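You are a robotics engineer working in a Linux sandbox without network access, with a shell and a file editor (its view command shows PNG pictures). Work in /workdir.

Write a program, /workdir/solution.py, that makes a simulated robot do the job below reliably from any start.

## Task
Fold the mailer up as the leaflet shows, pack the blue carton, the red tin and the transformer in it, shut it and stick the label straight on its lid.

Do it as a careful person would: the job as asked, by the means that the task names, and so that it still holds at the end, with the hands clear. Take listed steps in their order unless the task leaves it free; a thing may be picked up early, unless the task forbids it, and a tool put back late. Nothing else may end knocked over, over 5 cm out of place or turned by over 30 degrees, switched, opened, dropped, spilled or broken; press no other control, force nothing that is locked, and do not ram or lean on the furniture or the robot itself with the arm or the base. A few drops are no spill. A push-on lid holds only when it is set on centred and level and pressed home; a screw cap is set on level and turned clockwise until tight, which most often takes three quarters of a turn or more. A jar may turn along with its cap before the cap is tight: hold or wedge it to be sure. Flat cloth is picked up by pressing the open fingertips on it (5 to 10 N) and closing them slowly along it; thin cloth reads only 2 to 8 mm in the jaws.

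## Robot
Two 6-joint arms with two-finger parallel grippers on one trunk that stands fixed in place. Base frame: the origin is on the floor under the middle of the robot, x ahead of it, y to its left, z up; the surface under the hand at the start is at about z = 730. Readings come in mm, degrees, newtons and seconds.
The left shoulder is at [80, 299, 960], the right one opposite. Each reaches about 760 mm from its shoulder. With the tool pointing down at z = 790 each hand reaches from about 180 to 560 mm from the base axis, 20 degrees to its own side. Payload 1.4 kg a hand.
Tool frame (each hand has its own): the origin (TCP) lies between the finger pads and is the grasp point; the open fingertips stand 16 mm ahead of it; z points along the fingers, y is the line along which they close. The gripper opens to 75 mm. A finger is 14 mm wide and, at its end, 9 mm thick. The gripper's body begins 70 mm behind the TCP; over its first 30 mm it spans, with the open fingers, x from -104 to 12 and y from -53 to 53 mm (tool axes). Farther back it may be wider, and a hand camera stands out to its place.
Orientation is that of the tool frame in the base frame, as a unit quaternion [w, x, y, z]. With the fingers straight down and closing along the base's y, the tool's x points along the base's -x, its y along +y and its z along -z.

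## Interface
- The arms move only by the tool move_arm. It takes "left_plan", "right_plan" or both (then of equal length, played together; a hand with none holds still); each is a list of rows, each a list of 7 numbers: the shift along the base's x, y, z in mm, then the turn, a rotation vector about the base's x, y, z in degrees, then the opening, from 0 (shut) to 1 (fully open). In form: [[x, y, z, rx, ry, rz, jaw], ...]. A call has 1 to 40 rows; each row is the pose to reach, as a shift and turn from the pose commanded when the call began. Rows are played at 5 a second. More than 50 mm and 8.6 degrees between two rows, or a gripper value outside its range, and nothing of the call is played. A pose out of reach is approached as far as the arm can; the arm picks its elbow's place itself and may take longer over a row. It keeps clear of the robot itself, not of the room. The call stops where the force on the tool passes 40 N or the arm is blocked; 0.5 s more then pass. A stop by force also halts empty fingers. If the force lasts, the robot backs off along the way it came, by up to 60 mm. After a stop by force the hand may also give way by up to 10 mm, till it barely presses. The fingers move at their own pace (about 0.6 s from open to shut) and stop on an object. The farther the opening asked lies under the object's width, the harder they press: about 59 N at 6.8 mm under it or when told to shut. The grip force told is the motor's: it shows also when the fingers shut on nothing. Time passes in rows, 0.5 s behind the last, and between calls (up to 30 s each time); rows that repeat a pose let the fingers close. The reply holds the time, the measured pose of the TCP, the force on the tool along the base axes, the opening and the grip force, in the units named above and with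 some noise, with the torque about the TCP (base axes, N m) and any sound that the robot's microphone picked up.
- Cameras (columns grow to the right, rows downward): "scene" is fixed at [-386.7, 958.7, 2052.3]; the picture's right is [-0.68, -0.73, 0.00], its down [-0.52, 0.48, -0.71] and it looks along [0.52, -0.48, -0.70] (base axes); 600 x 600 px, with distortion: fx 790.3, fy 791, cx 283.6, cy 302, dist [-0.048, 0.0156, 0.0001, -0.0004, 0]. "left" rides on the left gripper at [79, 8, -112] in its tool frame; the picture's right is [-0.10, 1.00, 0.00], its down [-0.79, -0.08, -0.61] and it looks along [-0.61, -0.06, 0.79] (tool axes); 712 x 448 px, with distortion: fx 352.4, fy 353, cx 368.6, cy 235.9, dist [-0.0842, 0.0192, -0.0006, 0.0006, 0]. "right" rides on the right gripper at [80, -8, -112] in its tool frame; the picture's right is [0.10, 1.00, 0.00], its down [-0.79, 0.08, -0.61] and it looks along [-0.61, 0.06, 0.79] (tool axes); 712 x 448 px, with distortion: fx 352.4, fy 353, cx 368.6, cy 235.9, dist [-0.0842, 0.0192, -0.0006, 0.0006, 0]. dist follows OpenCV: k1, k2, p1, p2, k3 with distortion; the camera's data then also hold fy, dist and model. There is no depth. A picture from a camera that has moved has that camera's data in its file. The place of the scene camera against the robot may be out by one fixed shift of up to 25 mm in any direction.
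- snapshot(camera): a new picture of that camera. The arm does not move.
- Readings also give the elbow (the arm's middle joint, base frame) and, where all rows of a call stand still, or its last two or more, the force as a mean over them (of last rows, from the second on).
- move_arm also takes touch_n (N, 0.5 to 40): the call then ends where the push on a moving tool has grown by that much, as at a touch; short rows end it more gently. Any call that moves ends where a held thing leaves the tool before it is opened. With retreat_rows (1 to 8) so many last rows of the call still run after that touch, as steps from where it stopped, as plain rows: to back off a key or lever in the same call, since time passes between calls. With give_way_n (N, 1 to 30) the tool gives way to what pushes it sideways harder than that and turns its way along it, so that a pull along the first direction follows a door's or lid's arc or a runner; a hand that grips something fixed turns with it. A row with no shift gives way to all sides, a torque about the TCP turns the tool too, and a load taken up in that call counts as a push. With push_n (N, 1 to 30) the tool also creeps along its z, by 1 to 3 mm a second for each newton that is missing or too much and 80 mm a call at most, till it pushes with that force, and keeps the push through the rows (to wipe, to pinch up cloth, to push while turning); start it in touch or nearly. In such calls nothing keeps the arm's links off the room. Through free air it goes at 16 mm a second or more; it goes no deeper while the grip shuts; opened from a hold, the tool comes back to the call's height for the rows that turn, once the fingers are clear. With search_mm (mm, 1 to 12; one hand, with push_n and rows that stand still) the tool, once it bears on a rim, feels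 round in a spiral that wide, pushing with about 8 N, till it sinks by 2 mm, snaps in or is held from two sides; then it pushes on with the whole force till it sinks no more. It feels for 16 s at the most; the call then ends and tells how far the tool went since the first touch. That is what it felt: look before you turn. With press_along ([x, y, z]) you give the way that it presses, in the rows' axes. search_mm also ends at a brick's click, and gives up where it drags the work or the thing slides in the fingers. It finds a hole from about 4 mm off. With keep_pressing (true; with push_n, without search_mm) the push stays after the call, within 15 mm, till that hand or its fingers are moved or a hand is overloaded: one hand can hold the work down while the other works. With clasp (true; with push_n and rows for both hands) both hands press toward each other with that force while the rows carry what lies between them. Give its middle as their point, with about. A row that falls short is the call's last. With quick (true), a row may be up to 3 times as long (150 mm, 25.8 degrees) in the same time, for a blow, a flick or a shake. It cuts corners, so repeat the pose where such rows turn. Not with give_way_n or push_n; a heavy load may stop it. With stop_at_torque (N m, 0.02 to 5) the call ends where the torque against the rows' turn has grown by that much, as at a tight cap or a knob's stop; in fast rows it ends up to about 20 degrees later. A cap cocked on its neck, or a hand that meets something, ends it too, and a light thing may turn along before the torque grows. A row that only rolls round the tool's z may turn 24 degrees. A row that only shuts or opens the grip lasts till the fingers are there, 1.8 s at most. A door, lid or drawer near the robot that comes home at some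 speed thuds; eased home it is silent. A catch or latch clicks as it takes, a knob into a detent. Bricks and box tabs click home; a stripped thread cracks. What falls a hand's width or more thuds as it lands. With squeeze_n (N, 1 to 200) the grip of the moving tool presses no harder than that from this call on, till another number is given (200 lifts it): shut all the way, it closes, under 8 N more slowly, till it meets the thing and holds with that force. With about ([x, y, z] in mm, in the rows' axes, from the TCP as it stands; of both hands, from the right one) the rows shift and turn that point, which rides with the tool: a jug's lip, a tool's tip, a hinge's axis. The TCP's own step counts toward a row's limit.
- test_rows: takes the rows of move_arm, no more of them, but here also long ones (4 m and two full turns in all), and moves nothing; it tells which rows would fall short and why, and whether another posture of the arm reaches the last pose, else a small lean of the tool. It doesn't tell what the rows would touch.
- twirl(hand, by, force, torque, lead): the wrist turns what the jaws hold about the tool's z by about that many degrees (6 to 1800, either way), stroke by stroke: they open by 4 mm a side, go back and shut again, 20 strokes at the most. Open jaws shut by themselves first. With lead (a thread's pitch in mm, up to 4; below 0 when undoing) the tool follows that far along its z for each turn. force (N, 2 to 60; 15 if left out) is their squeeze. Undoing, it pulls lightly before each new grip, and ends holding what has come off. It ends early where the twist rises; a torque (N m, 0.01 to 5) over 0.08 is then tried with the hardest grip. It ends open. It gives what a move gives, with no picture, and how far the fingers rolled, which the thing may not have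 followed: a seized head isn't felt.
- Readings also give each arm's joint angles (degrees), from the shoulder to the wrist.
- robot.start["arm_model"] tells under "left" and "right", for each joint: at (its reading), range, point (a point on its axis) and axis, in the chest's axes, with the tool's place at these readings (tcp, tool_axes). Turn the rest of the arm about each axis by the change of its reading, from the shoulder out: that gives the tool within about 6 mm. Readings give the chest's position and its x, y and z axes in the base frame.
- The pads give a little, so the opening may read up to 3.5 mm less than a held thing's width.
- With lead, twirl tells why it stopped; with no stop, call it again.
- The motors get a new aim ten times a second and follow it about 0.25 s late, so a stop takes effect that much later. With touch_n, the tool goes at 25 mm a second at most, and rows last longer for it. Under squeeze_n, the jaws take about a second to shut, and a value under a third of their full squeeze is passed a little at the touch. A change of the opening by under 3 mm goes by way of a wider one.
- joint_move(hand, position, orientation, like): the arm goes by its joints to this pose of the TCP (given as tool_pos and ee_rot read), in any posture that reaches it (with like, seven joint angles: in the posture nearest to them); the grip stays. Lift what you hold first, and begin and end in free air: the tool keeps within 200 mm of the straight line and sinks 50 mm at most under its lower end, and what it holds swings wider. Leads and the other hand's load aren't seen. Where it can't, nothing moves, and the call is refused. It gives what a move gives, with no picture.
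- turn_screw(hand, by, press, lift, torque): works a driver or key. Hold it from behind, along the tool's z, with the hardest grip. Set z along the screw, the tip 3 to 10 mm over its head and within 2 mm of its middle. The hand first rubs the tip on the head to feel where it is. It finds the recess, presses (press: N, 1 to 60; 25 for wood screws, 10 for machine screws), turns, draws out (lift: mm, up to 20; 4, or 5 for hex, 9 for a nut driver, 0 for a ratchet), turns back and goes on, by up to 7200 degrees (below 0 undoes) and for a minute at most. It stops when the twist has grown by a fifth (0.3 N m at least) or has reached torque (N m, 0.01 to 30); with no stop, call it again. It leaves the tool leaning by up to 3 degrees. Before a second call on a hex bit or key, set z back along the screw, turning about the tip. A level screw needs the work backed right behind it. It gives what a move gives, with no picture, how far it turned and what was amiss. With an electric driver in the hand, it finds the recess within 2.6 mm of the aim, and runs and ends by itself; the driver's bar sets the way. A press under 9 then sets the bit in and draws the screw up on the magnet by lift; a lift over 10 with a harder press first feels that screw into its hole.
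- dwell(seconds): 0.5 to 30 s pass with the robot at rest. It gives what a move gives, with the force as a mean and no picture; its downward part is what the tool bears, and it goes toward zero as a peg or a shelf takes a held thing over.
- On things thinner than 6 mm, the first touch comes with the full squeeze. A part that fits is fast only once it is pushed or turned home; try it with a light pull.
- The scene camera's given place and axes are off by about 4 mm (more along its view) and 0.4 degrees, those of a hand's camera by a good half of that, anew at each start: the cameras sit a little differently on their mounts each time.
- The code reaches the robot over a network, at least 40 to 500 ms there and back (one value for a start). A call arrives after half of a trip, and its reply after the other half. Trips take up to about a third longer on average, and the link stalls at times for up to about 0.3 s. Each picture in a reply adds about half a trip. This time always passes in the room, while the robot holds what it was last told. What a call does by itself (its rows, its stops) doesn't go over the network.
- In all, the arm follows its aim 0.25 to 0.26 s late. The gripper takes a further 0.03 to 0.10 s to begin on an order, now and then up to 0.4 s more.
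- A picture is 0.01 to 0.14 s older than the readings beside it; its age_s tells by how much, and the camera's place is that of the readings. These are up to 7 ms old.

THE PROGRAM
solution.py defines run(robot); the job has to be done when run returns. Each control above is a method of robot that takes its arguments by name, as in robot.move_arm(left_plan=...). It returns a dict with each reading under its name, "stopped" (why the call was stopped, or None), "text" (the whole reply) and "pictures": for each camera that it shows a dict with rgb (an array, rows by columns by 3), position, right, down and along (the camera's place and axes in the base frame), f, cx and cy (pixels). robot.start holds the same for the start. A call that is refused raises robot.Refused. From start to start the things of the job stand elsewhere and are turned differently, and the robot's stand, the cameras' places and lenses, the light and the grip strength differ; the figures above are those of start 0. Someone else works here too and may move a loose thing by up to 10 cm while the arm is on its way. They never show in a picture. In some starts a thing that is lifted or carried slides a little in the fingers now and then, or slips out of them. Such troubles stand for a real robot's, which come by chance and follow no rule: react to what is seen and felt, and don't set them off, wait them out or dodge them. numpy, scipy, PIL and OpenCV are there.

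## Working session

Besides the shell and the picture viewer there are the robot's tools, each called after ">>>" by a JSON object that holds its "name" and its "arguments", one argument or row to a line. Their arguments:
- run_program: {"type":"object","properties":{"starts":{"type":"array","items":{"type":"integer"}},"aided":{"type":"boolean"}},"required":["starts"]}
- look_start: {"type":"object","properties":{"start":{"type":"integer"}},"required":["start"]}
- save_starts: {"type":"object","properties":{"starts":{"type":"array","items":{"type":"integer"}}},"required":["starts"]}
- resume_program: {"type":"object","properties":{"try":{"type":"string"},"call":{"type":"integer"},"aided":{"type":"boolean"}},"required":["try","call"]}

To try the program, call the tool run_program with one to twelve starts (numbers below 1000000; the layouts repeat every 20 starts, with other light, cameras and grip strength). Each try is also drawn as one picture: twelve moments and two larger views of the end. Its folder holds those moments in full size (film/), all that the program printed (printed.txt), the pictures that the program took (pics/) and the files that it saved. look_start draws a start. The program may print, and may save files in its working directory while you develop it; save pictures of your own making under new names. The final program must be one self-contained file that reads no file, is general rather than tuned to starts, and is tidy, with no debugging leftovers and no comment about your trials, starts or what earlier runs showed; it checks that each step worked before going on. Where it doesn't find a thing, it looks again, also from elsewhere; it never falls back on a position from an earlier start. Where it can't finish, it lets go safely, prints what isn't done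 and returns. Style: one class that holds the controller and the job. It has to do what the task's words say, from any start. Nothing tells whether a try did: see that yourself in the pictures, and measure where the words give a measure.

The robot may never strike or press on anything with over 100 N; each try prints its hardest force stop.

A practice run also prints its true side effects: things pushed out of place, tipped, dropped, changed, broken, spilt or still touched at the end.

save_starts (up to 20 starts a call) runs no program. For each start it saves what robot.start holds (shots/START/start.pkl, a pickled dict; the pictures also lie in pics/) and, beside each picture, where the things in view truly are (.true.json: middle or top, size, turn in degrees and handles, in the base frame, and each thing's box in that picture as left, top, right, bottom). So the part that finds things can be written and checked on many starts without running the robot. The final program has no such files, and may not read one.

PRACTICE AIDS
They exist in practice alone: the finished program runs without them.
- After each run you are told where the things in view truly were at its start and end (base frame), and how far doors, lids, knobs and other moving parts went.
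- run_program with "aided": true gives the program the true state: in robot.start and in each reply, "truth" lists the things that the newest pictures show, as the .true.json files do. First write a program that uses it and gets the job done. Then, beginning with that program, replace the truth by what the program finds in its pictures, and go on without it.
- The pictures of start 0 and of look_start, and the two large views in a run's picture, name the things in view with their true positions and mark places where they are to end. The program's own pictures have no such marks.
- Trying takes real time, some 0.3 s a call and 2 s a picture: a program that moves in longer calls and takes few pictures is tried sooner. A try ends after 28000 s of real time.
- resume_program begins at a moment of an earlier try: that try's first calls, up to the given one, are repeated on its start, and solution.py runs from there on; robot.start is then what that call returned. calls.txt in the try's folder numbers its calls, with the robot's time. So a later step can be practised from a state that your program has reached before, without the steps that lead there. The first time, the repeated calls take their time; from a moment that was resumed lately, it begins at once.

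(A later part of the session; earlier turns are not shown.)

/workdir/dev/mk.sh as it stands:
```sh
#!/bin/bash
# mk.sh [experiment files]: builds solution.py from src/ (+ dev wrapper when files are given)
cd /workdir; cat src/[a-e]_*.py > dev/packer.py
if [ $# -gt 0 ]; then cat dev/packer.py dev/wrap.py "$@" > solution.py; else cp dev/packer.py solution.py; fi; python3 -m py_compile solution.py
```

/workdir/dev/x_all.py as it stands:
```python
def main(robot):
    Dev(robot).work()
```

```bash
cd /workdir; dev/mk.sh dev/x_all.py; cat src/d_fold.py
```

```text
    # ---- holding and feeling

    def check(self, holds, otherwise):
        if not holds:
            raise self.Failed(otherwise)

    def has_card(self, hand):
        return 0.7 < self.width(hand) < 6

    def hold_down(self, hand, place, rot, over, force=22, level=CARD):
        """Presses on a lying panel with the shut fingers."""
        corner = min(((x, y, TIP) for x in (-6, 7) for y in (-7.5, 7.5)), key=lambda p: (rot @ p)[2])

        def tip(z, share=0.0):
            return self.at([*place, level + z], rot, 0, corner, (0, 0, -share * force))

        depth = 2
        self.reach(hand, [tip(z) for z in (over, 20, 12, 5, 2, -1)] + [tip(-depth, 0.7)], hold=1)
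        for _ in range(4):
            missing = force - self.state[hand + "_wrist_force"][2]
            if missing < 4:
                break
            depth += missing / 5
            self.go(hand, [tip(-depth, 0.7)], step=2, hold=1)

    def hold_floor(self, hand):
        self.hold_down(hand, (-41, 47 * SIDE[hand]), self.tilt(-2, 21 * SIDE[hand], -86 * SIDE[hand]), 128)

    def leave_floor(self, hand):
        here = self.here(hand)
        self.go(hand, [self.moved(here, [4 * (z > 0), SIDE[hand] * y, z]) for y, z in ((0, 0), (0, 20), (25, 90), (110, 130))])

    def feel_board(self, hand, at_height, on_tool):
        """The height at which a fingertip's corner meets the board."""
        self.go(hand, [at_height(6)])
        for z in np.arange(0, -8, -1.5):
            self.go(hand, [at_height(z)], step=2, hold=1)
            if self.state[hand + "_wrist_force"][2] > 4.5:
                break
        return self.fingertip(hand, on_tool)[2]

    def overshoot(self, hand):
        """How far the fingertips stand beyond their waypoint, in the mailer's axes."""
        (pos, rot), goal = self.pose(hand), self.goal[hand]
        return (pos - goal.pos + TIP * (rot - goal.rot)[:, 2]) @ self.turn(z=self.box[2])

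    def follow(self, hand):
        """Takes the mailer to be where the hand that holds it has got to."""
        self.box[:2] = self.placed(self.overshoot(hand))[:2]
        self.goal[hand] = None

    # ---- front and back wall

    def front_grip(self, front, jaw=0.0, back=0.0, out=0.0, centred=False):
        """The right hand at the front wall's edge. Past the wrist's reach the jaws open and one finger presses on."""
        over = max(0, front - 122)
        jaw = max(jaw, 3 + 0.45 * over if over else 0)
        point = self.on("front", {"back": back, "front": front}, (-103.5 - 0.7 * out, 25 - 0.7 * out, 0), lying="back")
        return self.at(point + [0.1 * over, 0, 0], self.tilt(back + front - over - 90, -52, 90), jaw,
                       (0, max(CARD, 0 if centred else jaw) / 2, TIP), np.array([6.75, 0, -13.5]) * min(1, over / 20))

    def ear_grip(self, back, jaw=0.0, tool=None, out=0.0, centred=False):
        """The left hand at the flat left ear of the back wall, which it turns the wall by."""
        tool = back if tool is None else tool
        over = max(0, tool - 122)
        jaw = max(jaw, 3 + 0.45 * over if over else 0)
        centred = centred or not jaw
        point = self.on("left back ear", {"back": back}, (101, 108 + out, centred * CARD / 2))
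        return self.at(point - [0.1 * over, 0, 0], self.tilt(90 - tool + over, 32, 90), jaw,
                       (0, 0 if centred else -jaw / 2, TIP), np.array([-4, 0, -6]) * min(1, over / 8))

    def lift_floor(self):
        """With the back wall held down, rolls the floor up by the front edge; ends with that edge pinched.

        A first small lift leaves the edge a little off the board, and tells where it gives under the finger."""
        low, high, corner = self.tilt(-4, -34, 90), self.tilt(-27.3, -36, 71.7), (7, WIDE / 2, TIP)

        def flat(x, z, force=0.0):
            return self.at([x, 20, z], low, WIDE, corner, (force, 0, 0))

        def lifted(angle, share=1.0, sink=0.0):
            point = self.on("front", {"back": angle, "front": angle / 4}, (sink - 117.5, 20, 0), lying="back")
            return self.at(point + [1 + give * np.interp(angle, [40, 75], [1, 0]), 0, board - 2],
                           self.blend(low, high, (angle - 25) / 35), WIDE, corner,
                           (share * np.interp(angle, [20, 45, 65], [7, 5, 2]), 0, 0))

        self.reach("right", [flat(-110, 70), flat(-121, 30)])
        board, give = self.feel_board("right", lambda z: flat(-121, z), corner), 0
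        self.go("right", [flat(-121, board - 1)] + [flat(-116, board - 1, 7)] * 2 + [lifted(a) for a in (2, 5, 10, 16, 16)], step=10)
        give = self.overshoot("right")[0]
        if give > 11:
            self.go("right", [flat(-110, 70)])
            return False
        self.go("right", [lifted(a) for a in (19, 22, 22, 15, 8)] + [flat(-119, 4), flat(-122, 2), flat(-122, board - 2.5)], hold=1)
        self.go("right", [flat(-121, board - 1)] + [flat(give - 116, board - 1, 7)] * 2 + [lifted(a) for a in (2, 5, 10, 16)], step=10)
        self.go("right", [lifted(a, 1, max(0, a - 62)) for a in (22, 28, 34, 41, 48, 56, 64, 70, 76, 82)])
        self.wait(5)
        self.go("right", [lifted(a, 0.3, 20) for a in (70, 60, 50)])
        self.go("right", [self.front_grip(3, jaw, back=52) for jaw in (WIDE, 45, 19)])
        self.go("right", [self.front_grip(3, back=52)], hold=3)
        return self.has_card("right")

    def make_room(self):
        """Pushes a blank that lies close to the robot outward, by the near edges of its inner walls."""
        way = min(NEAREST - self.box[0], 28)
        corner = {hand: (7, 7.5 * SIDE[hand], TIP) for hand in HANDS}

        def tip(hand, x, z):
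            return self.at([x, SIDE[hand] * 185, z], self.tilt(3, 8 * SIDE[hand], -90 * SIDE[hand]), 0, corner[hand])

        if way > 4:
            self.move({h: self.via(h, tip(h, 0, 0).rot) + [tip(h, -62, 90), tip(h, -62, 20)] for h in HANDS})
            board = {h: self.feel_board(h, lambda z: tip(h, -62, z), corner[h]) for h in HANDS}
            self.both(lambda h: [tip(h, -62, board[h]), tip(h, way - 53, board[h]), tip(h, way - 60, 4), tip(h, way - 62, 40)], step=8)
            self.box[0] += way
            self.locate()

    def raise_front(self):
        for _ in range(3):
            self.make_room()
            self.hold_down("left", (95, 70), self.tilt(16, 37.2, -100.4), 78)
            lifted = any(self.lift_floor() for _ in range(3))
            here = self.here("left")
            self.go("left", [here, self.moved(here, back=30), self.moved(here, [-45, 70, 50], back=35)])
            if lifted:
                break
            self.locate(("back", "lid"))
        self.check(lifted, "the front edge could not be lifted")
        path = [self.front_grip(front, back=back) for back, front in ((45, 12), (35, 28), (25, 45), (15, 63), (6, 80), (0, 90))]
        self.box[0] = min(self.box[0], self.home[0] + 4)
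        self.go("right", path + [self.front_grip(a) for a in (92, 100, 112, 122)], hold=1)
        self.follow("right")
        self.go("right", [self.front_grip(a) for a in (127, 132, 138, 144, 149)], hold=1)
        self.wait(8)
        self.go("right", [self.front_grip(a, 16.5) for a in (144, 138, 130, 123, 115, 107, 99)]
                + [self.front_grip(88, 16.5, centred=True)])
        self.go("right", [self.front_grip(88, jaw, centred=True) for jaw in (7.5, 0)], hold=2)
        self.folds.update(front=84, back=40)
        self.check(self.has_card("right"), "the front wall did not stay in the hand")

    def raise_back(self):
        beside = self.ear_grip(40, WIDE, 80, out=60, centred=True)
        self.reach("left", [self.moved(beside, [0, 0, 60])]
                   + [self.ear_grip(45, 56, 77, out, centred=True) for out in (40, 0)], hold=1)
        self.go("left", [self.ear_grip(back, jaw, max(75, back)) for back, jaw in (
            (40, 45), (50, 34), (60, 22.5), (70, 15), (80, 9), (82, 0))], hold=3)
        self.check(self.has_card("left"), "the back wall's ear was missed")
        self.go("right", [self.front_grip(88, jaw, out=out, centred=True) for jaw, out in (
            (7.5, 0), (16.5, 0), (16.5, 50), (16.5, 110))] + [self.parked("right")])
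        self.go("left", [self.ear_grip(a) for a in (90, 100, 111, 122)], hold=1)
        self.follow("left")
        self.go("left", [self.ear_grip(a) for a in (127, 132, 138, 143)], hold=1)
        self.wait(8)
        self.go("left", [self.ear_grip(a, 16.5) for a in (138, 130, 123, 114, 105, 96)]
                + [self.ear_grip(a, jaw, out=out, centred=True) for a, jaw, out in ((85, 22.5, 0), (80, 30, 0), (80, 30, 70))])
        self.folds.update(back=74)
        self.locate(("front", "back", "lid"))
        self.check(self.folds["front"] > 70 and self.folds["back"] > 55, "the front and back wall do not stand")

    # ---- side walls

    def fold_ear(self, hand, wall):
        """Sweeps an ear in with the pad of one finger, well past square so that it stays in."""
        ear, side, end = f"{hand} {wall} ear", SIDE[hand], 1 if wall == "back" else -1
        opening, postures = EAR_SWEEP[ear]

        def sweep(angle, share=1.0, up=0.0, jaw=None):
            folds = {**self.folds, ear: angle}
            gap = np.interp(angle, [25, 85, 100, 115], [opening, 10, 10, 0])
            point = end * np.interp(angle, [0, 70, 100, 150], [71, 79, 80, 78]), side * 136, -4.5
            rot = self.tilt(*(np.interp(angle, (-8, 40, 90, 150), column) for column in zip(*postures)))
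            return self.at(self.on(ear, folds, point) + [0, 0, up], rot, gap if jaw is None else jaw,
                           (0, -end * (gap / 2 + 3.75), 14),
                           share * np.interp(angle, [0, 20, 160], [0, 1.5, 2.5]) * self.normal(ear, folds))

        start = sweep(-8 if wall == "back" else -14, 0)
        self.reach(hand, [self.moved(start, [end * x, side * y, z]) for x, y, z in (
            (5, 42, 95), (10, 30, 35), (10, 8, 8), (0, 0, 0))])
        self.go(hand, [sweep(a) for a in (0, 10, 20, 32, 45, 60, 75, 90, 102, 114, 126, 138, 155)], hold=18)
        up = -10 if hand == "left" else 0
        back = [sweep(a, share, up * k, 0) for a, share, k in (
            (140, 0.5, 0.2), (125, 0.3, 0.7), (110, 0.1, 1), (95, 0, 1), (78, 0, 1), (78, 0, 1), (78, 0, 1))]
        self.go(hand, back + [self.moved(back[-1], [-8, side * 25, 10]), self.moved(back[-1], [-10, side * 45, 60])])
        self.folds[ear] = 91

    def secure_ear(self, hand, wall):
        """Folds an ear in, again if need be, till the hand's camera sees that it no longer stands out."""
        ear = f"{hand} {wall} ear"
        for _ in range(3):
            self.fold_ear(hand, wall)
            self.reach(hand, [self.lookout(hand)], hold=1)
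            if self.support([self.look(hand)], {ear: 90}, {ear: 5}) > 0:
                return
            self.folds[ear] = 15
            self.leave_floor(OTHER[hand])
            self.locate(("front", "back", "lid", ear))
            self.hold_floor(OTHER[hand])
        raise self.Failed(f"the {ear} did not stay in")

    def slide_out(self):
        """Squares the mailer up by its front wall, far enough from the robot for the wrists to have room."""
        def grip(front, jaw=0.0, out=0.0):
            return self.front_grip(front, jaw, out=out, centred=True)

        self.reach("right", [grip(88, 34, 110), grip(86, 34, 50), grip(86, 34), grip(88, 22.5), grip(88, 11), grip(88)], hold=3)
        self.check(self.has_card("right"), "the front wall was missed")
        self.box = np.array([max(352, self.home[0]), self.home[1], 0])
        self.go("right", [self.moved(grip(90), [0, 0, 3])], step=8, hold=2)
        self.go("right", [grip(90, 7.5), grip(90, 16.5), grip(90, 16.5, 50), grip(90, 16.5, 110)])

    def side_folds(self, hand, outer, top, inner):
        return {hand + " outer": outer, hand + " top": top, hand + " inner": inner}

    def crease_side(self, hand):
        """Lifts the side's far edge by friction, so that it stays up far enough for a finger to get under it."""
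        side = SIDE[hand]
        rot, corner = self.tilt(-16, 2 * side, 0), (7, -7.5 * side, TIP)

        def tip(y, z, force=0.0):
            return self.at([-6, side * y, z], rot, 0, corner, (0, -side * force, 0))

        def edge(outer, top, inner, force=5.0, sink=1.5):
            point = self.on(hand + " inner", self.side_folds(hand, outer, top, inner), (0, side * 215.6, CARD / 2))
            return tip(side * point[1] - give, board + point[2] - CARD / 2 - sink, force)

        def catch():
            return [tip(221.5, board - 1)] + [tip(215 - give, board - 1, 5)] * 2 + [edge(1, 1, 1), edge(3, 3, 2), edge(5, 5, 4)]

        self.reach(hand, [tip(222, 110), tip(222, 60)])
        board, give = self.feel_board(hand, lambda z: tip(222, z), corner), 0
        self.go(hand, catch() + [edge(8, 7, 6)], step=10, hold=1)
        give = -side * self.overshoot(hand)[1] - 1.5
        if give > 9:
            return False
        self.go(hand, [tip(214, 15, 3), tip(220, 4), tip(223, 2), tip(223, board - 2.5)], hold=1)
        self.go(hand, catch() + [edge(7, 10, 7), edge(8, 20, 10, 4, 2.5), edge(8, 33, 12, 4, 3), edge(8, 48, 14, 3, 3)], step=10, hold=6)
        self.go(hand, [edge(5, 38, 8, 1, 3), edge(0, 27, 2, 0, 3), tip(222, 26)], step=10)
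        return True

    def rolling(self, hand, outer, curl, out=0.0):
        """The fingers on the inner wall as the side rises and curls in; they open to straddle the outer wall."""
        side, angle = SIDE[hand], outer + curl
        folds = self.side_folds(hand, outer, 0.75 * curl, 0.25 * curl)
        point = self.on(hand + " inner", folds, (-10, side * (158.5 + np.interp(angle, [36, 100, 240], [48, 38, 42])), -4.5))
        lean = np.interp(angle, [60, 130], [26, 30])
        gap = (96.3 - side * point[1] + np.interp(angle, [150, 200], [12, 0])) / self.cos(lean) - 3.75
        gap = np.interp(angle, [125, 160], [0, 1]) * np.clip(gap, 0, WIDE)
        push = self.normal(hand + " inner", folds) * np.interp(angle, [30, 60, 130, 240], [0, 2, 2.5, 3])
        push[1] *= np.interp(angle, [100, 130], [1, 0])
        rot = self.turn(x=-side * lean) @ self.tilt(-np.interp(angle, [70, 170], [14, 19]), 0, 0)
        return self.at(point + [0, side * out, 0], rot, gap, (0, -side * (gap / 2 + 3.75), 12), push)

    def closing(self, hand, curl, lean, depth, clear=1.0, force=2.5):
        """One finger outside the outer wall, the other on the inner wall as it swings down."""
        side, top = SIDE[hand], min(95, curl - 35)
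        folds = self.side_folds(hand, 89, top, curl - top)
        point = self.on(hand + " inner", folds, (-12, side * (158.5 + depth), -4.2))
        if curl > 155:
            point[2] = max(point[2], 62.4 + depth * self.cos(curl) + 4.2 * self.sin(curl))
        span = 94.3 + clear - side * point[1]
        gap = span / self.cos(lean) if lean > 0 else span * self.cos(lean) - (59.8 - point[2]) * self.sin(lean)
        gap = np.clip(gap - 3.75, 0, WIDE)
        return self.at(point, self.turn(x=-side * lean) @ self.tilt(-21, 0, 0), gap, (0, -side * (gap / 2 + 3.75), 12),
                       self.normal(hand + " inner", folds) * [force, 0, force])

    def raise_side(self, hand):
        """Gets a finger under the side's far edge and carries the side up till its outer wall stands."""
        def low(outer, by, out=0.0):
            return self.moved(self.rolling(hand, outer, 40, out), [0, 0, -by])

        for _ in range(3):
            if self.crease_side(hand):
                self.go(hand, [low(-6, -10, 22), low(-6, 8, 22), low(-6, 8, 11)])
                self.go(hand, [low(0, 8, 3), low(8, 6), low(18, 4), low(32, 2)] + [self.rolling(hand, *angles) for angles in (
                    (46, 40), (60, 40), (75, 40), (84, 44), (85, 55))], step=12)
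                views = [self.look(h) for h in HANDS]
                if self.support(views, self.side_folds(hand, 83, 40, 15), self.side_folds(hand, 10, 20, 5)) > 0:
                    return
            self.go(hand, [self.moved(self.here(hand), [0, 20 * SIDE[hand], 50])])
        raise self.Failed(f"the {hand} side did not come up")

    def square_walls(self):
        """The left hand pushes the front wall upright and holds the back wall so, which lowers the ears' tips."""
        rot, here = self.tilt(-2, 25, -86), self.here("left")

        def behind(front, up=0.0):
            return self.at(self.on("front", {"front": front}, (-105, 55, -4.5)) + [0, 0, up], rot, 0, (0, 3.75, 14))

        self.go("left", [here, self.moved(here, [8, 0, 20]), self.moved(here, [8, 20, 75]), behind(55, 45), behind(60)])
        self.go("left", [behind(a) for a in (70, 80, 87, 92)], hold=1)
        self.go("left", [behind(80), behind(70), behind(66, 60), self.at([-50, 170, 150], rot)])
        self.reach("left", [self.moved(self.ear_grip(70, 60, 80, 60, centred=True), [0, 0, 60])]
                   + [self.ear_grip(72, 52, 80, out, centred=True) for out in (40, 0)], hold=1)
        self.go("left", [self.ear_grip(66, 34, 80), self.ear_grip(76, 19, 82), self.ear_grip(86, 9),
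                         self.ear_grip(88), self.ear_grip(89)], hold=3)
        self.check(self.has_card("left"), "the back wall's ear was missed")

    def latch_side(self, hand):
        """Swings the inner wall down, squeezes it to the outer wall and draws it down till its tabs click."""
        self.go(hand, [self.closing(hand, *pose) for pose in (
            (102, 27, 42), (112, 22, 43), (124, 12, 45), (135, 3, 47), (146, -5, 49), (156, -10, 50))], step=12)
        home = self.closing(hand, 181, -9, 48, clear=0, force=0)
        shut = home._replace(jaw=0)
        self.clicked = False
        self.go(hand, [self.closing(hand, 164, -10, 50), self.closing(hand, 171, -10, 49), self.closing(hand, 177, -10, 48, -1),
                       home._replace(jaw=home.jaw - 2.25), shut], hold=4, squeeze_n=45)
        self.go(hand, [shut], hold=4, squeeze_n=8)
        for depth, force in ((2, 5), (4, 9), (6, 12)):
            self.go(hand, [self.moved(shut, [0, 0, -depth])._replace(push=force * shut.rot[:, 2])], hold=2)
            if self.clicked:
                break
        self.go(hand, [self.here(hand, 0), self.here(hand, 26)], hold=2, squeeze_n=200)
        free = self.here(hand, 52)._replace(rot=self.turn(z=self.box[2]) @ self.tilt(-21, 0, 0))
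        self.go(hand, [self.moved(free, [-5, 0, z]) for z in (8, 70, 110)])
        self.folds.update(self.side_folds(hand, 89, 82, 98), front=86, back=88)

    def seat_side(self, hand):
        """Checks that a rolled wall stands, and presses its top down level."""
        def above(z, force=0.0):
            return self.at([-18, SIDE[hand] * 88.5, z], self.tilt(-21, 0, 0), 0, (7, 0, TIP), (0, 0, -force))

        views = self.locate(("front", "back", "lid"))
        self.check(self.support(views, {}, self.side_folds(hand, 55, 60, 45)) > 0, f"the {hand} wall did not latch")
        self.reach(hand, [above(130), above(80)])
        lag = self.settle(hand, above(68), tries=2) * [1, 1, 0]
        self.go(hand, [self.moved(above(z, force), lag) for z, force in ((65, 0), (62, 0), (60, 8), (58, 14), (56, 20))], hold=4)
        self.go(hand, [above(66), above(110)])
        self.check(self.clicked, f"the tabs of the {hand} wall did not click")
        self.folds.update(self.side_folds(hand, 89.5, 87, 93))

    def fold_right_ears(self):
        self.hold_floor("left")
        self.secure_ear("right", "back")
        self.leave_floor("left")
        self.slide_out()
        self.locate(("front", "back", "lid"))

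    def fold_right_side(self):
        self.hold_floor("left")
        self.secure_ear("right", "front")
        self.raise_side("right")
        self.square_walls()
        self.go("right", [self.rolling("right", 85, curl) for curl in (72, 90)], step=12)
        self.latch_side("right")
        self.go("left", [self.ear_grip(a, jaw, out=out, centred=True) for a, jaw, out in (
            (88, 11, 0), (87, 22.5, 0), (87, 30, 0), (87, 30, 70))])
        self.seat_side("right")

    def fold_left_side(self):
        self.hold_floor("right")
        for wall in ("back", "front"):
            self.secure_ear("left", wall)
        self.raise_side("left")
        self.go("left", [self.rolling("left", 85, curl) for curl in (72, 90)], step=12)
        self.leave_floor("right")
        self.latch_side("left")
        self.seat_side("left")

    # ---- the lid

    def fold_wings(self):
        """Pinches both wings up, then squeezes them against the lid so that they stay square to it."""
        def posture(hand):
            return self.tilt(0, 47, -90) if hand == "left" else self.tilt(0, -50, 90)

        def wing(hand, angle, x, y, z):
            return self.on(hand + " wing", {**self.folds, hand + " wing": angle}, (x, SIDE[hand] * y, z))

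        def pinch(hand, angle, jaw=0.0, back=0.0):
            rot = self.turn(z=SIDE[hand] * angle) @ posture(hand)
            return self.moved(self.at(wing(hand, angle, 187.5, 118, CARD / 2), rot, jaw), back=back)

        def claw(hand, angle, force=0.0, gap=42.0, out=0.0):
            return self.at(wing(hand, angle, 185.5, 115, 0) + [0, SIDE[hand] * out, 0], posture(hand), gap,
                           (-6, -SIDE[hand] * gap / 2, TIP), (0, -SIDE[hand] * force, 0))

        def release(hand, gap, out=0.0):
            point = self.on("lid", self.folds, (185.5, SIDE[hand] * 56, -gap / 12)) + [0, SIDE[hand] * out, 0.4 * out]
            return self.at(point, posture(hand), gap, (-6, SIDE[hand] * gap / 2, TIP))

        self.both(lambda h: [pinch(h, 0, 45, back=70), pinch(h, 0, 45)], hold=1)
        self.both(lambda h: [pinch(h, 0, 22.5), pinch(h, 0)], hold=3)
        self.check(all(map(self.has_card, HANDS)), "a wing of the lid was missed")
        self.both(lambda h: [pinch(h, angle) for angle in (15, 30, 45, 60, 72, 84)], hold=8)
        self.both(lambda h: [pinch(h, 70), pinch(h, 55), pinch(h, 48, 11), pinch(h, 46, 22.5), pinch(h, 46, 22.5, 50)])
        self.both(lambda h: [claw(h, 35, out=45), claw(h, 35, out=8)], hold=1)
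        self.both(lambda h: [claw(h, *pose) for pose in ((45, 1), (60, 2), (75, 3), (90, 4), (105, 4))], step=12, hold=1)
        self.both(lambda h: [claw(h, *pose) for pose in ((118, 4, 36), (130, 3, 29), (141, 2.5, 23), (152, 2, 15.5 + 1.5 * SIDE[h]))],
                  step=12, hold=1)
        self.wait(2)
        self.both(lambda h: [release(h, *pose) for pose in ((30,), (50,), (70,), (70,), (70,), (70, 40), (70, 100))], step=20)
        self.folds.update({hand + " wing": 88 for hand in HANDS})
        views = self.locate(("lid", "flap"))
        self.check(all(self.support(views, {}, {hand + " wing": 45}) > 0 for hand in HANDS), "the lid's wings did not stay in")

    def bend_flap(self):
        """Pinches the tuck flap over and presses it on with the rear finger; tells whether it went down far enough."""
        def grip(flap, jaw=0.0, back=0.0):
            point = self.on("flap", {**self.folds, "flap": flap}, (276, -35, CARD / 2))
            return self.moved(self.at(point, self.tilt(-flap, -54, 90), jaw, (0, 0, 12)), back=back)

        def press(flap, tool, force, jaw=60.0):
            point = self.on("flap", {**self.folds, "flap": flap}, (274, -35, 0))
            return self.at(point, self.tilt(-tool, -54, 90), jaw, (0, -jaw / 2, TIP), (0.27 * force, 0, -force))

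        def height():
            return self.fingertip("right", (0, -30, TIP))[2]

        rest = self.folds["flap"]
        self.reach("right", [grip(rest, 50, back=70), grip(rest, 50)], hold=1)
        self.go("right", [grip(rest, 22.5), grip(rest)], hold=3)
        if not self.has_card("right"):
            self.go("right", [grip(rest, 50)] * 3 + [grip(rest, 50, back=70)])
            return False
        self.go("right", [grip(a) for a in (15, 30, 45, 60, 74) if a > rest], hold=1)
        self.go("right", [press(77, 74, force, jaw) for jaw, force in ((7.5, 3), (22.5, 4.5), (37.5, 4.5), (60, 4.5))], hold=1)
        self.go("right", [press(87, 68, 5), press(99, 62, 5.3), press(112, 56, 5.3)], hold=1)
        bears = height() > 150
        for force in np.arange(6, 13, 0.8):
            if height() > 168:
                self.go("right", [press(112, 56, force)], hold=1)
        self.wait(4)
        bent = bears and height() < 168
        self.go("right", [press(100, 56, 3.5), press(80, 56, 1), press(58, 56, 0), self.moved(press(45, 52, 0), back=70)])
        self.folds["flap"] = 68 if bent else 36
        return bent

    def crease_flap(self):
        for _ in range(3):
            bent = self.bend_flap()
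            self.locate(("lid",))
            if bent:
                return
        raise self.Failed("the tuck flap did not stay bent")

    def shut_lid(self):
        """Bends the flap on, grips lid and flap across their crease, takes the flap in behind the front wall and presses the lid down."""
        def posture(pitch):
            return self.turn(z=-5 - self.box[2]) @ self.tilt(-pitch, -66, 90)

        def folds(lid, flap=0.0):
            return {"back": 86.5, "lid": lid + 3.5, "flap": flap}

        def ridge(lid, flap, gap, on_flap=0.0, on_lid=0.0):
            shape = folds(lid, flap)
            return self.at(self.on("flap", shape, (271, -25, 0)), posture(max(-30, lid - 90 + flap / 2)), gap, (7, gap / 2, TIP),
                           on_flap * self.normal("flap", shape) + on_lid * self.normal("lid", shape))

        def pressed(lid, pitch, gap, force):
            return self.at(self.on("lid", folds(lid), (193, -25, 0)), posture(pitch), gap, (7, -gap / 2, TIP),
                           force * self.normal("lid", folds(lid)))

        rest = self.folds["back"] + self.folds["lid"] - 90
        self.reach("right", [self.moved(ridge(rest, 38, 70), [0, -80, 30]), ridge(rest, 38, 70), ridge(rest, 52, 70)], hold=1)
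        self.go("right", [ridge(lid, flap, 70, force) for lid, flap, force in (
            (rest + 2, 66, 0.5), (rest + 7, 78, 1.8), (10, 90, 3), (14, 101, 4), (17, 109, 4.7))], step=10, hold=1)
        self.go("right", [ridge(18, 110, 56, 4.5), ridge(19, 111, 45, 3.5, 0.5), ridge(20, 112, 45, 2.5, 1)], hold=2)
        self.go("right", [ridge(lid, 112, 45, 2.5, min(2.5, lid / 18)) for lid in (28, 36, 44, 52, 58)], step=10, hold=1)
        self.go("right", [ridge(lid, 112, 45, 2.5, 2.5) for lid in (63, 68)], step=10, hold=1)
        self.go("right", [pressed(72, 27, 45, 3), pressed(75, 14, 52, 3), pressed(77, 4, 66, 3)], hold=1)
        self.folds.update(front=85, back=88, lid=93, flap=86)
        above = [pressed(70, 0, 66, 0), self.moved(pressed(70, 0, 66, 0), [0, 0, 50])]
        for force in (10, 14, 18):
            self.go("right", [pressed(82, 0, 66, 5), pressed(87, 0, 66, 7), pressed(93, 0, 66, force)], step=8, hold=1)
            self.wait(6)
            self.go("right", [pressed(88, 0, 66, 0)] + above)
            if self.support(self.locate(("front",)), {}, {"lid": 83}) > 0.55:
                return
            self.reach("right", above[::-1])
        raise self.Failed("the lid did not stay shut")
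```

```bash
cd /workdir; cat src/e_pack.py
```

```text
    # ---- the goods

    def fit_good(self, name, views, near, least=0.3):
        """A good's pose from views of it near a place, or from a pose that is about right; None where they disagree.

        It is taken to lie flat unless it reaches over the board's edge or does not look flat."""
        good = GOODS[name]
        x, y = near[:2] - self.home[:2]
        z = BOARD_Z + good.half_size[2] + CARD * np.all(np.abs(self.local(near[:3])[:2]) < (57, 84))
        yaws = range(0, 360, 30) if len(good.parts) > 1 and len(near) == 3 else [0]
        spread, yaw = ((8, 8, 3, 12, 5, 5), 0) if len(near) == 3 else ((4, 4, 3, 5, 5, 5), near[3])
        for loose in (0, 1)[int(x > 275 or y > 360):]:
            start = near if loose and len(near) > 3 else np.r_[near[:2], z, yaw, 0, 0]
            pose, quality = self.fit_thing(views, good.parts, start, np.multiply(spread, (1, 1, loose, 1, loose, loose)), yaws)
            if quality > least:
                return pose
        return None

    def find_good(self, name):
        """Looks for a good where it was last seen, then all over the left side of the board and in the mailer."""
        colour, z = GOODS[name].parts[0].colour, BOARD_Z + 14
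        places = [self.goods.pop(name)[:3]] if name in self.goods else []
        places += [self.placed([x, y, 14], self.home) for x, y in ((170, 260), (270, 160), (30, 290), (280, 340), (-60, 170))]
        for place in places + [self.placed([0, 0, 14])] + places:
            for _ in range(3):
                view = self.peek("left", place, (260, 300, 340))
                aimed, place = place, self.spot(view, colour, z, place, 260)
                if place is None or np.linalg.norm(place - aimed) < 35:
                    break
            pose = None if place is None else self.fit_good(name, [view], place)
            if pose is not None:
                self.goods[name] = pose
                return
        raise self.Failed(f"the {name} was not found")

    def grasps(self, name):
        """The ways to grip a good, the plainest first. Skewed or rolled jaws straighten it as they close."""
        good, pose, found = GOODS[name], self.goods[name], []
        square = len(good.parts) > 1
        for turn, skew, roll, pitch in product(range(0, 360, 90 if square else 15), (0, 10, -10, 20, -20)[:5 if square else 1],
                                               (0, 9, -9), range(good.pitches[0] % 6 + 6, 76, 6)):
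            heading, width = (pose[3] + turn + skew + 180) % 360 - 180, 2 * good.half_size[turn % 180 == 0]
            if abs(heading) < 125:
                awkward = abs(heading) / 10 + abs(pitch - np.clip(pitch, *good.pitches)) + 1.5 * abs(skew) + 3 * abs(roll)
                found.append((awkward, Grasp(self.turn(z=turn + skew) @ self.turn(x=roll), pitch, width,
                                             min(WIDE, width + 17 + abs(skew) / 2), 1 + abs(roll) / 4)))
        return [grasp for _, grasp in sorted(found, key=lambda pair: pair[0])]

    def over(self, name, grasp, up):
        """The open hand at some height on its way down to a good; far to the left it comes in under the bench."""
        pose = self.goods[name]
        frame = self.attitude(pose) @ grasp.turn
        rot, away = frame @ self.tilt(-grasp.pitch, 0, 0), np.interp(up, [20, 55], [0, 0.6]) * max(0, pose[1] - self.home[1] - 285)
        return Waypoint(pose[:3] + frame @ [-GOODS[name].offset, 0, grasp.height] - rot @ GRIP + [0, -away, up], rot, grasp.jaw)

    def pick(self, name, blocked, confirmed):
        """Grips a good and lifts it; returns the tool's pitch on it and where it sits in the hand, or None.

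        A last look from close by has to show it in its place, unless that place is confirmed already.
        The tool's orientation is added to the blocked ones where it meets something on the way down."""
        def over(up, jaw=None):
            return self.over(name, grasp, up)._replace(jaw=grasp.jaw if jaw is None else jaw)

        def room_of(choice):
            if any(np.linalg.norm(self.turn_between(rot, self.over(name, choice, 0).rot)) < 20 for rot in blocked):
                return -99
            return min(self.room("left", self.over(name, choice, up), boxes) for up in (0, 20, 45, 80))

        boxes = self.obstacles(but=name)
        room, grasp = self.best(self.grasps(name), room_of)
        self.check(room > -6, f"the {name} lies out of the hand's reach")
        try:
            self.travel("left", over(80))
            lag = self.settle("left", over(40), tolerance=1.5, tries=2)
            pose = self.fit_good(name, [self.look("left")], self.goods[name])
            if pose is not None and np.linalg.norm(pose[:3] - self.goods[name][:3]) < 12:
                self.goods[name] = pose
            elif not confirmed:
                self.go("left", [over(80)])
                return None
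            self.go("left", [self.moved(over(up), lag) for up in (35, 20, 0)], step=8, hold=1)
            self.check(self.pose("left")[0][2] - over(0).pos[2] < 6, "the hand stopped short")
        except self.Failed:
            blocked.append(over(0).rot)
            self.go("left", [self.moved(self.here("left"), [0, -10, 25]), over(80)])
            self.resync()
            return None
        self.go("left", [self.moved(over(0, 0), lag)], hold=5, squeeze_n=30)
        pos, rot = self.pose("left")
        if abs(self.width("left") + 1 - grasp.width) > 5:
            self.go("left", [self.moved(over(0), lag)] * 2 + [over(up) for up in (20, 45, 80)], squeeze_n=200)
            return None
        self.go("left", [over(up, 0) for up in (20, 45, 80)], step=20)
        return grasp.pitch, (self.goods[name][:3] - pos) @ rot * [1, 0, 1]

    def stow(self, name, pitch, held):
        """Sets a good down in its place in the mailer, or beside it for a new grip where this one does not suit.

        Tells whether it was then seen in its place."""
        good, width = GOODS[name], self.width("left")
        (x, y), tool, lean, rest = good.slot, np.clip(pitch, *good.pitches), -good.slot[1] / 5, CARD
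        if abs(pitch - tool) > 13:
            others = [self.local(pose[:3])[:2] for other, pose in self.goods.items() if other != name]
            x, y = max(((20, 225), (120, 240), (20, 300)), key=lambda spot: min(110, *np.linalg.norm(np.subtract(others, spot), axis=1)))
            tool, lean, rest = np.clip(pitch, 15, 47), 0, 0
        rest += good.half_size[2] + 0.5 + 0.6 * good.half_size[0] * (abs(self.sin(pitch - tool)) + abs(self.sin(lean)))

        def put(ahead, z, jaw=0.0):
            return self.at([x + ahead, y, z], self.turn(x=-lean) @ self.tilt(-tool, 0, 0), jaw, held)

        self.travel("left", put(-26, 130), holding=name, hold=2)
        if self.width("left") < width - 6 or width < 20:
            return False
        lag = self.settle("left", put(-6, 80), tolerance=1.5, tries=2)
        self.go("left", [self.moved(put(*place), lag) for place in ((-6, 45), (-5, rest + 6))], step=15)
        self.go("left", [self.moved(put(0, rest), lag)], step=3, hold=1)
        self.go("left", [self.moved(put(*place, width + 6), lag) for place in [(0, rest)] * 3 + [(-3, 35), (-4, 90), (-26, 130)]],
                squeeze_n=200)
        self.goods[name] = np.r_[self.placed([x, y, rest]), self.box[2], 0, 0]
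        self.travel("left", self.lookout("left"))
        views = self.locate(("lid",))
        pose = self.fit_good(name, [views[int(y > 0)]], self.goods[name][:3], least=0.18) if (x, y) == good.slot else None
        if pose is not None:
            self.goods[name] = pose
        return pose is not None

    def stowed(self, name):
        """Whether a good lies flat in its place, clear of where the lid's flap and wings go."""
        good, pose = GOODS[name], self.goods[name]
        corners = self.local(np.vstack([part.corners for part in good.parts]) @ self.attitude(pose).T + pose[:3])
        return (np.abs(self.local(pose[:3])[:2] - good.slot).max() < 16 and corners[:, 0].min() > -51
                and np.abs(corners[:, 1]).max() < 76 and corners[:, 2].max() < 34)

    def pack(self, name):
        blocked, confirmed = [], False
        for _ in range(7):
            if not self.stowed(name):
                place, grip = self.goods[name][:3], self.pick(name, blocked, confirmed)
                if not (grip and self.stow(name, *grip)):
                    self.find_good(name)
                confirmed = np.linalg.norm(self.goods[name][:3] - place) < 6
        self.check(self.stowed(name), f"the {name} could not be packed")

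    def pack_goods(self):
        self.reach("right", [self.lookout("right")])
        middle = self.placed([170, 260, 14], self.home)
        view = self.peek("left", middle, (340,))
        self.see_bench(view)
        spots = {name: self.spot(view, good.parts[0].colour, middle[2], middle, 260) for name, good in GOODS.items()}
        self.goods = {name: np.r_[spot, 0, 0, 0] for name, spot in spots.items() if spot is not None}
        for name in reversed(GOODS):
            self.find_good(name)
        for name in GOODS:
            self.pack(name)
        self.travel("left", self.lookout("left"))

    # ---- the label

    def see_label(self, place, yaw):
        """The pose of the label where it lies level around a place, or None."""
        view = self.peek("right", place, (220, 260))
        place = self.spot(view, "white", place[2], place, 110)
        if place is None:
            return None
        pose, quality = self.fit_thing([view], LABEL, np.r_[place, yaw, 0, 0], (4, 4, 0, 4, 0, 0))
        return pose if quality > 0.5 else None

    def take_label(self):
        """Pinches the end of the label that overhangs its feeder, and peels it off."""
        def grip(ahead, up, jaw=0.0):
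            turn = self.turn(z=pose[3])
            rot = turn @ self.tilt(-60, 0, 90)
            return Waypoint(pose[:3] + turn @ [ahead - 45, 0, up] - TIP * rot[:, 2], rot, jaw)

        poses = (self.see_label(self.placed([x, y, 75], self.home), self.home[2])
                 for x, y in ((170, -275), (120, -220), (200, -320), (170, -275)))
        pose = next((pose for pose in poses if pose is not None), None)
        self.check(pose is not None, "the label was not found on its feeder")
        self.go("right", [grip(-50, 100, 30), grip(-35, 45, 30), grip(-25, 12, 30)])
        lag = self.settle("right", grip(11, 0, 30))
        self.go("right", [self.moved(grip(11, 0, jaw), lag) for jaw in (15, 0)], hold=4)
        self.go("right", [grip(9, 10), grip(4, 25), grip(-5, 50), grip(-20, 80)], step=8)

    def label_in_hand(self):
        """Shows the label to the left camera; returns its turn in the jaws and the place of its held end there, or None."""
        rot, tip = self.tilt(-50, 0, 90), self.placed([-20, LABEL_AT[1], 150])
        self.go("right", [Waypoint(tip + [0, 0, 20] - TIP * rot[:, 2], rot, 0), Waypoint(tip - TIP * rot[:, 2], rot, 0)])
        self.go("left", [self.gaze(tip + [75, -12, -24], self.tilt(-6, 12, -90), 280)._replace(jaw=0)], hold=1)
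        pos, rot = self.pose("right")
        start = np.r_[pos + TIP * rot[:, 2] + self.turn(y=46) @ [34, 0, 0], 0, 0, 46]
        pose, quality = self.fit_thing([self.look("left")], LABEL, start, (3, 4, 0, 5, 0, 3))
        self.go("left", [self.lookout("left")._replace(jaw=0)])
        return (pose[3], (pose[:3] - 34 * self.attitude(pose)[:, 0] - pos) @ rot * [1, 0, 1]) if quality > 0.4 else None

    def lay_label(self, skew, held):
        """Sets the label's far end on the lid, bends the rest down after it, and pins it while the sticky finger lets go."""
        def grip(x, z, jaw=0.0):
            return self.at([x, LABEL_AT[1], z], self.tilt(-50, 0, 90) @ self.turn(y=skew), jaw, held)

        along, path = (np.arange(50) + 0.5) / 50, []
        for slope, loose in ((46, 79), (36, 79), (26, 79), (16, 79), (8, 79), (0, 79), (0, 50), (0, 35)):
            bend = slope + (40 - slope) * along ** 2
            path.append((LABEL_AT[0] - 34 + loose * (1 - self.cos(bend).mean()), 61.5 + loose * self.sin(bend).mean()))
        lag = self.settle("right", grip(path[0][0], path[0][1] + 6))
        x, z = path[-1]
        self.go("right", [self.moved(grip(*p), lag) for p in path], step=5, hold=1)
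        self.hold_down("left", (LABEL_AT[0] + 22, LABEL_AT[1]), self.tilt(14, 24, -90), 75, force=8, level=60)
        self.go("right", [self.moved(grip(x, z + 2, 7.5), lag), self.moved(grip(x, z + 5, 15), lag)], hold=2)
        self.go("right", [grip(x - 8, z + 5, 15), grip(x - 20, z + 8, 15), grip(x - 22, z + 30, 15)], step=5)
        self.go("left", [self.moved(self.here("left"), [0, 0, z]) for z in (0, 15)] + [self.lookout("left")._replace(jaw=0)])
        self.go("right", [grip(-40, 140, 15), self.lookout("right")])

    def label_on_lid(self, views):
        """Whether the views show the label straight in its place."""
        pose, quality = self.fit_thing(views, LABEL, np.r_[self.placed([*LABEL_AT, 60]), self.box[2], 0, 0], (4, 4, 0, 4, 0, 0))
        return quality > 0.5 and abs(pose[3] - self.box[2]) < 5 and np.linalg.norm(self.local(pose[:3])[:2] - LABEL_AT) < 12

    def press_label(self):
        """Dabs the label down all over with both fingertips, from its middle line outward."""
        def tip(x, jaw, z, force=0.0):
            return self.at([LABEL_AT[0] + x, LABEL_AT[1], z], self.tilt(-3, 0, 0), jaw, (4, 0, TIP), (0, 0, -force))

        self.go("right", [self.parked("right")])
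        self.reach("left", [tip(0, 0, 115), tip(37, 0, 75)])
        for jaw, way in ((0, -1), (26, 1), (52, -1)):
            self.go("left", [tip(x, jaw, z, force) for x in way * np.linspace(-37, 37, 6)
                             for z, force in ((69, 0), (64, 0), (60, 4), (59.5, 6), (59.5, 6), (69, 0), (69, 0))])
        self.go("left", [tip(-20, 52, 130)])

    def stick_label(self):
        for _ in range(3):
            self.take_label()
            grip = self.label_in_hand()
            if grip:
                break
        self.check(grip, "the label did not come off its feeder")
        for _ in range(3):
            if grip:
                self.lay_label(*grip)
                grip = not self.label_on_lid(self.locate()) and self.label_in_hand()
        self.press_label()
        views = self.locate()
        self.check(self.support(views, {}, {"lid": 83}) > 0.55, "the lid came open again")
        self.check(self.label_on_lid(views), "the label does not lie straight in its place")

    # ---- the job

    def steps(self):
        return [("finding the mailer", self.calibrate), ("the front wall", self.raise_front), ("the back wall", self.raise_back),
                ("the right ears", self.fold_right_ears), ("the right wall", self.fold_right_side),
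                ("the left wall", self.fold_left_side), ("packing the goods", self.pack_goods),
                ("the lid's wings", self.fold_wings), ("the tuck flap", self.crease_flap),
                ("shutting the lid", self.shut_lid), ("the label", self.stick_label)]

    def withdraw(self):
        """Lets go and takes both hands up and away."""
        for hand in HANDS:
            for path in ([self.here(hand, max(30, self.width(hand)))] * 3,
                         [self.moved(self.here(hand, max(30, self.width(hand))), [0, 0, 60], back=50)], [self.parked(hand)]):
                try:
                    self.go(hand, path, squeeze_n=200)
                except (self.Failed, self.robot.Refused):
                    pass

    def work(self):
        steps = self.steps()
        for k, (name, step) in enumerate(steps):
            try:
                step()
            except (self.Failed, self.robot.Refused) as reason:
                print(f"Stopped: {reason}. Not done: {', '.join(name for name, _ in steps[k:])}.")
                self.withdraw()
                return
        self.both(lambda hand: [self.parked(hand)])
        print("The mailer is folded, packed, shut and labelled.")


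def run(robot):
    Packer(robot).work()
```

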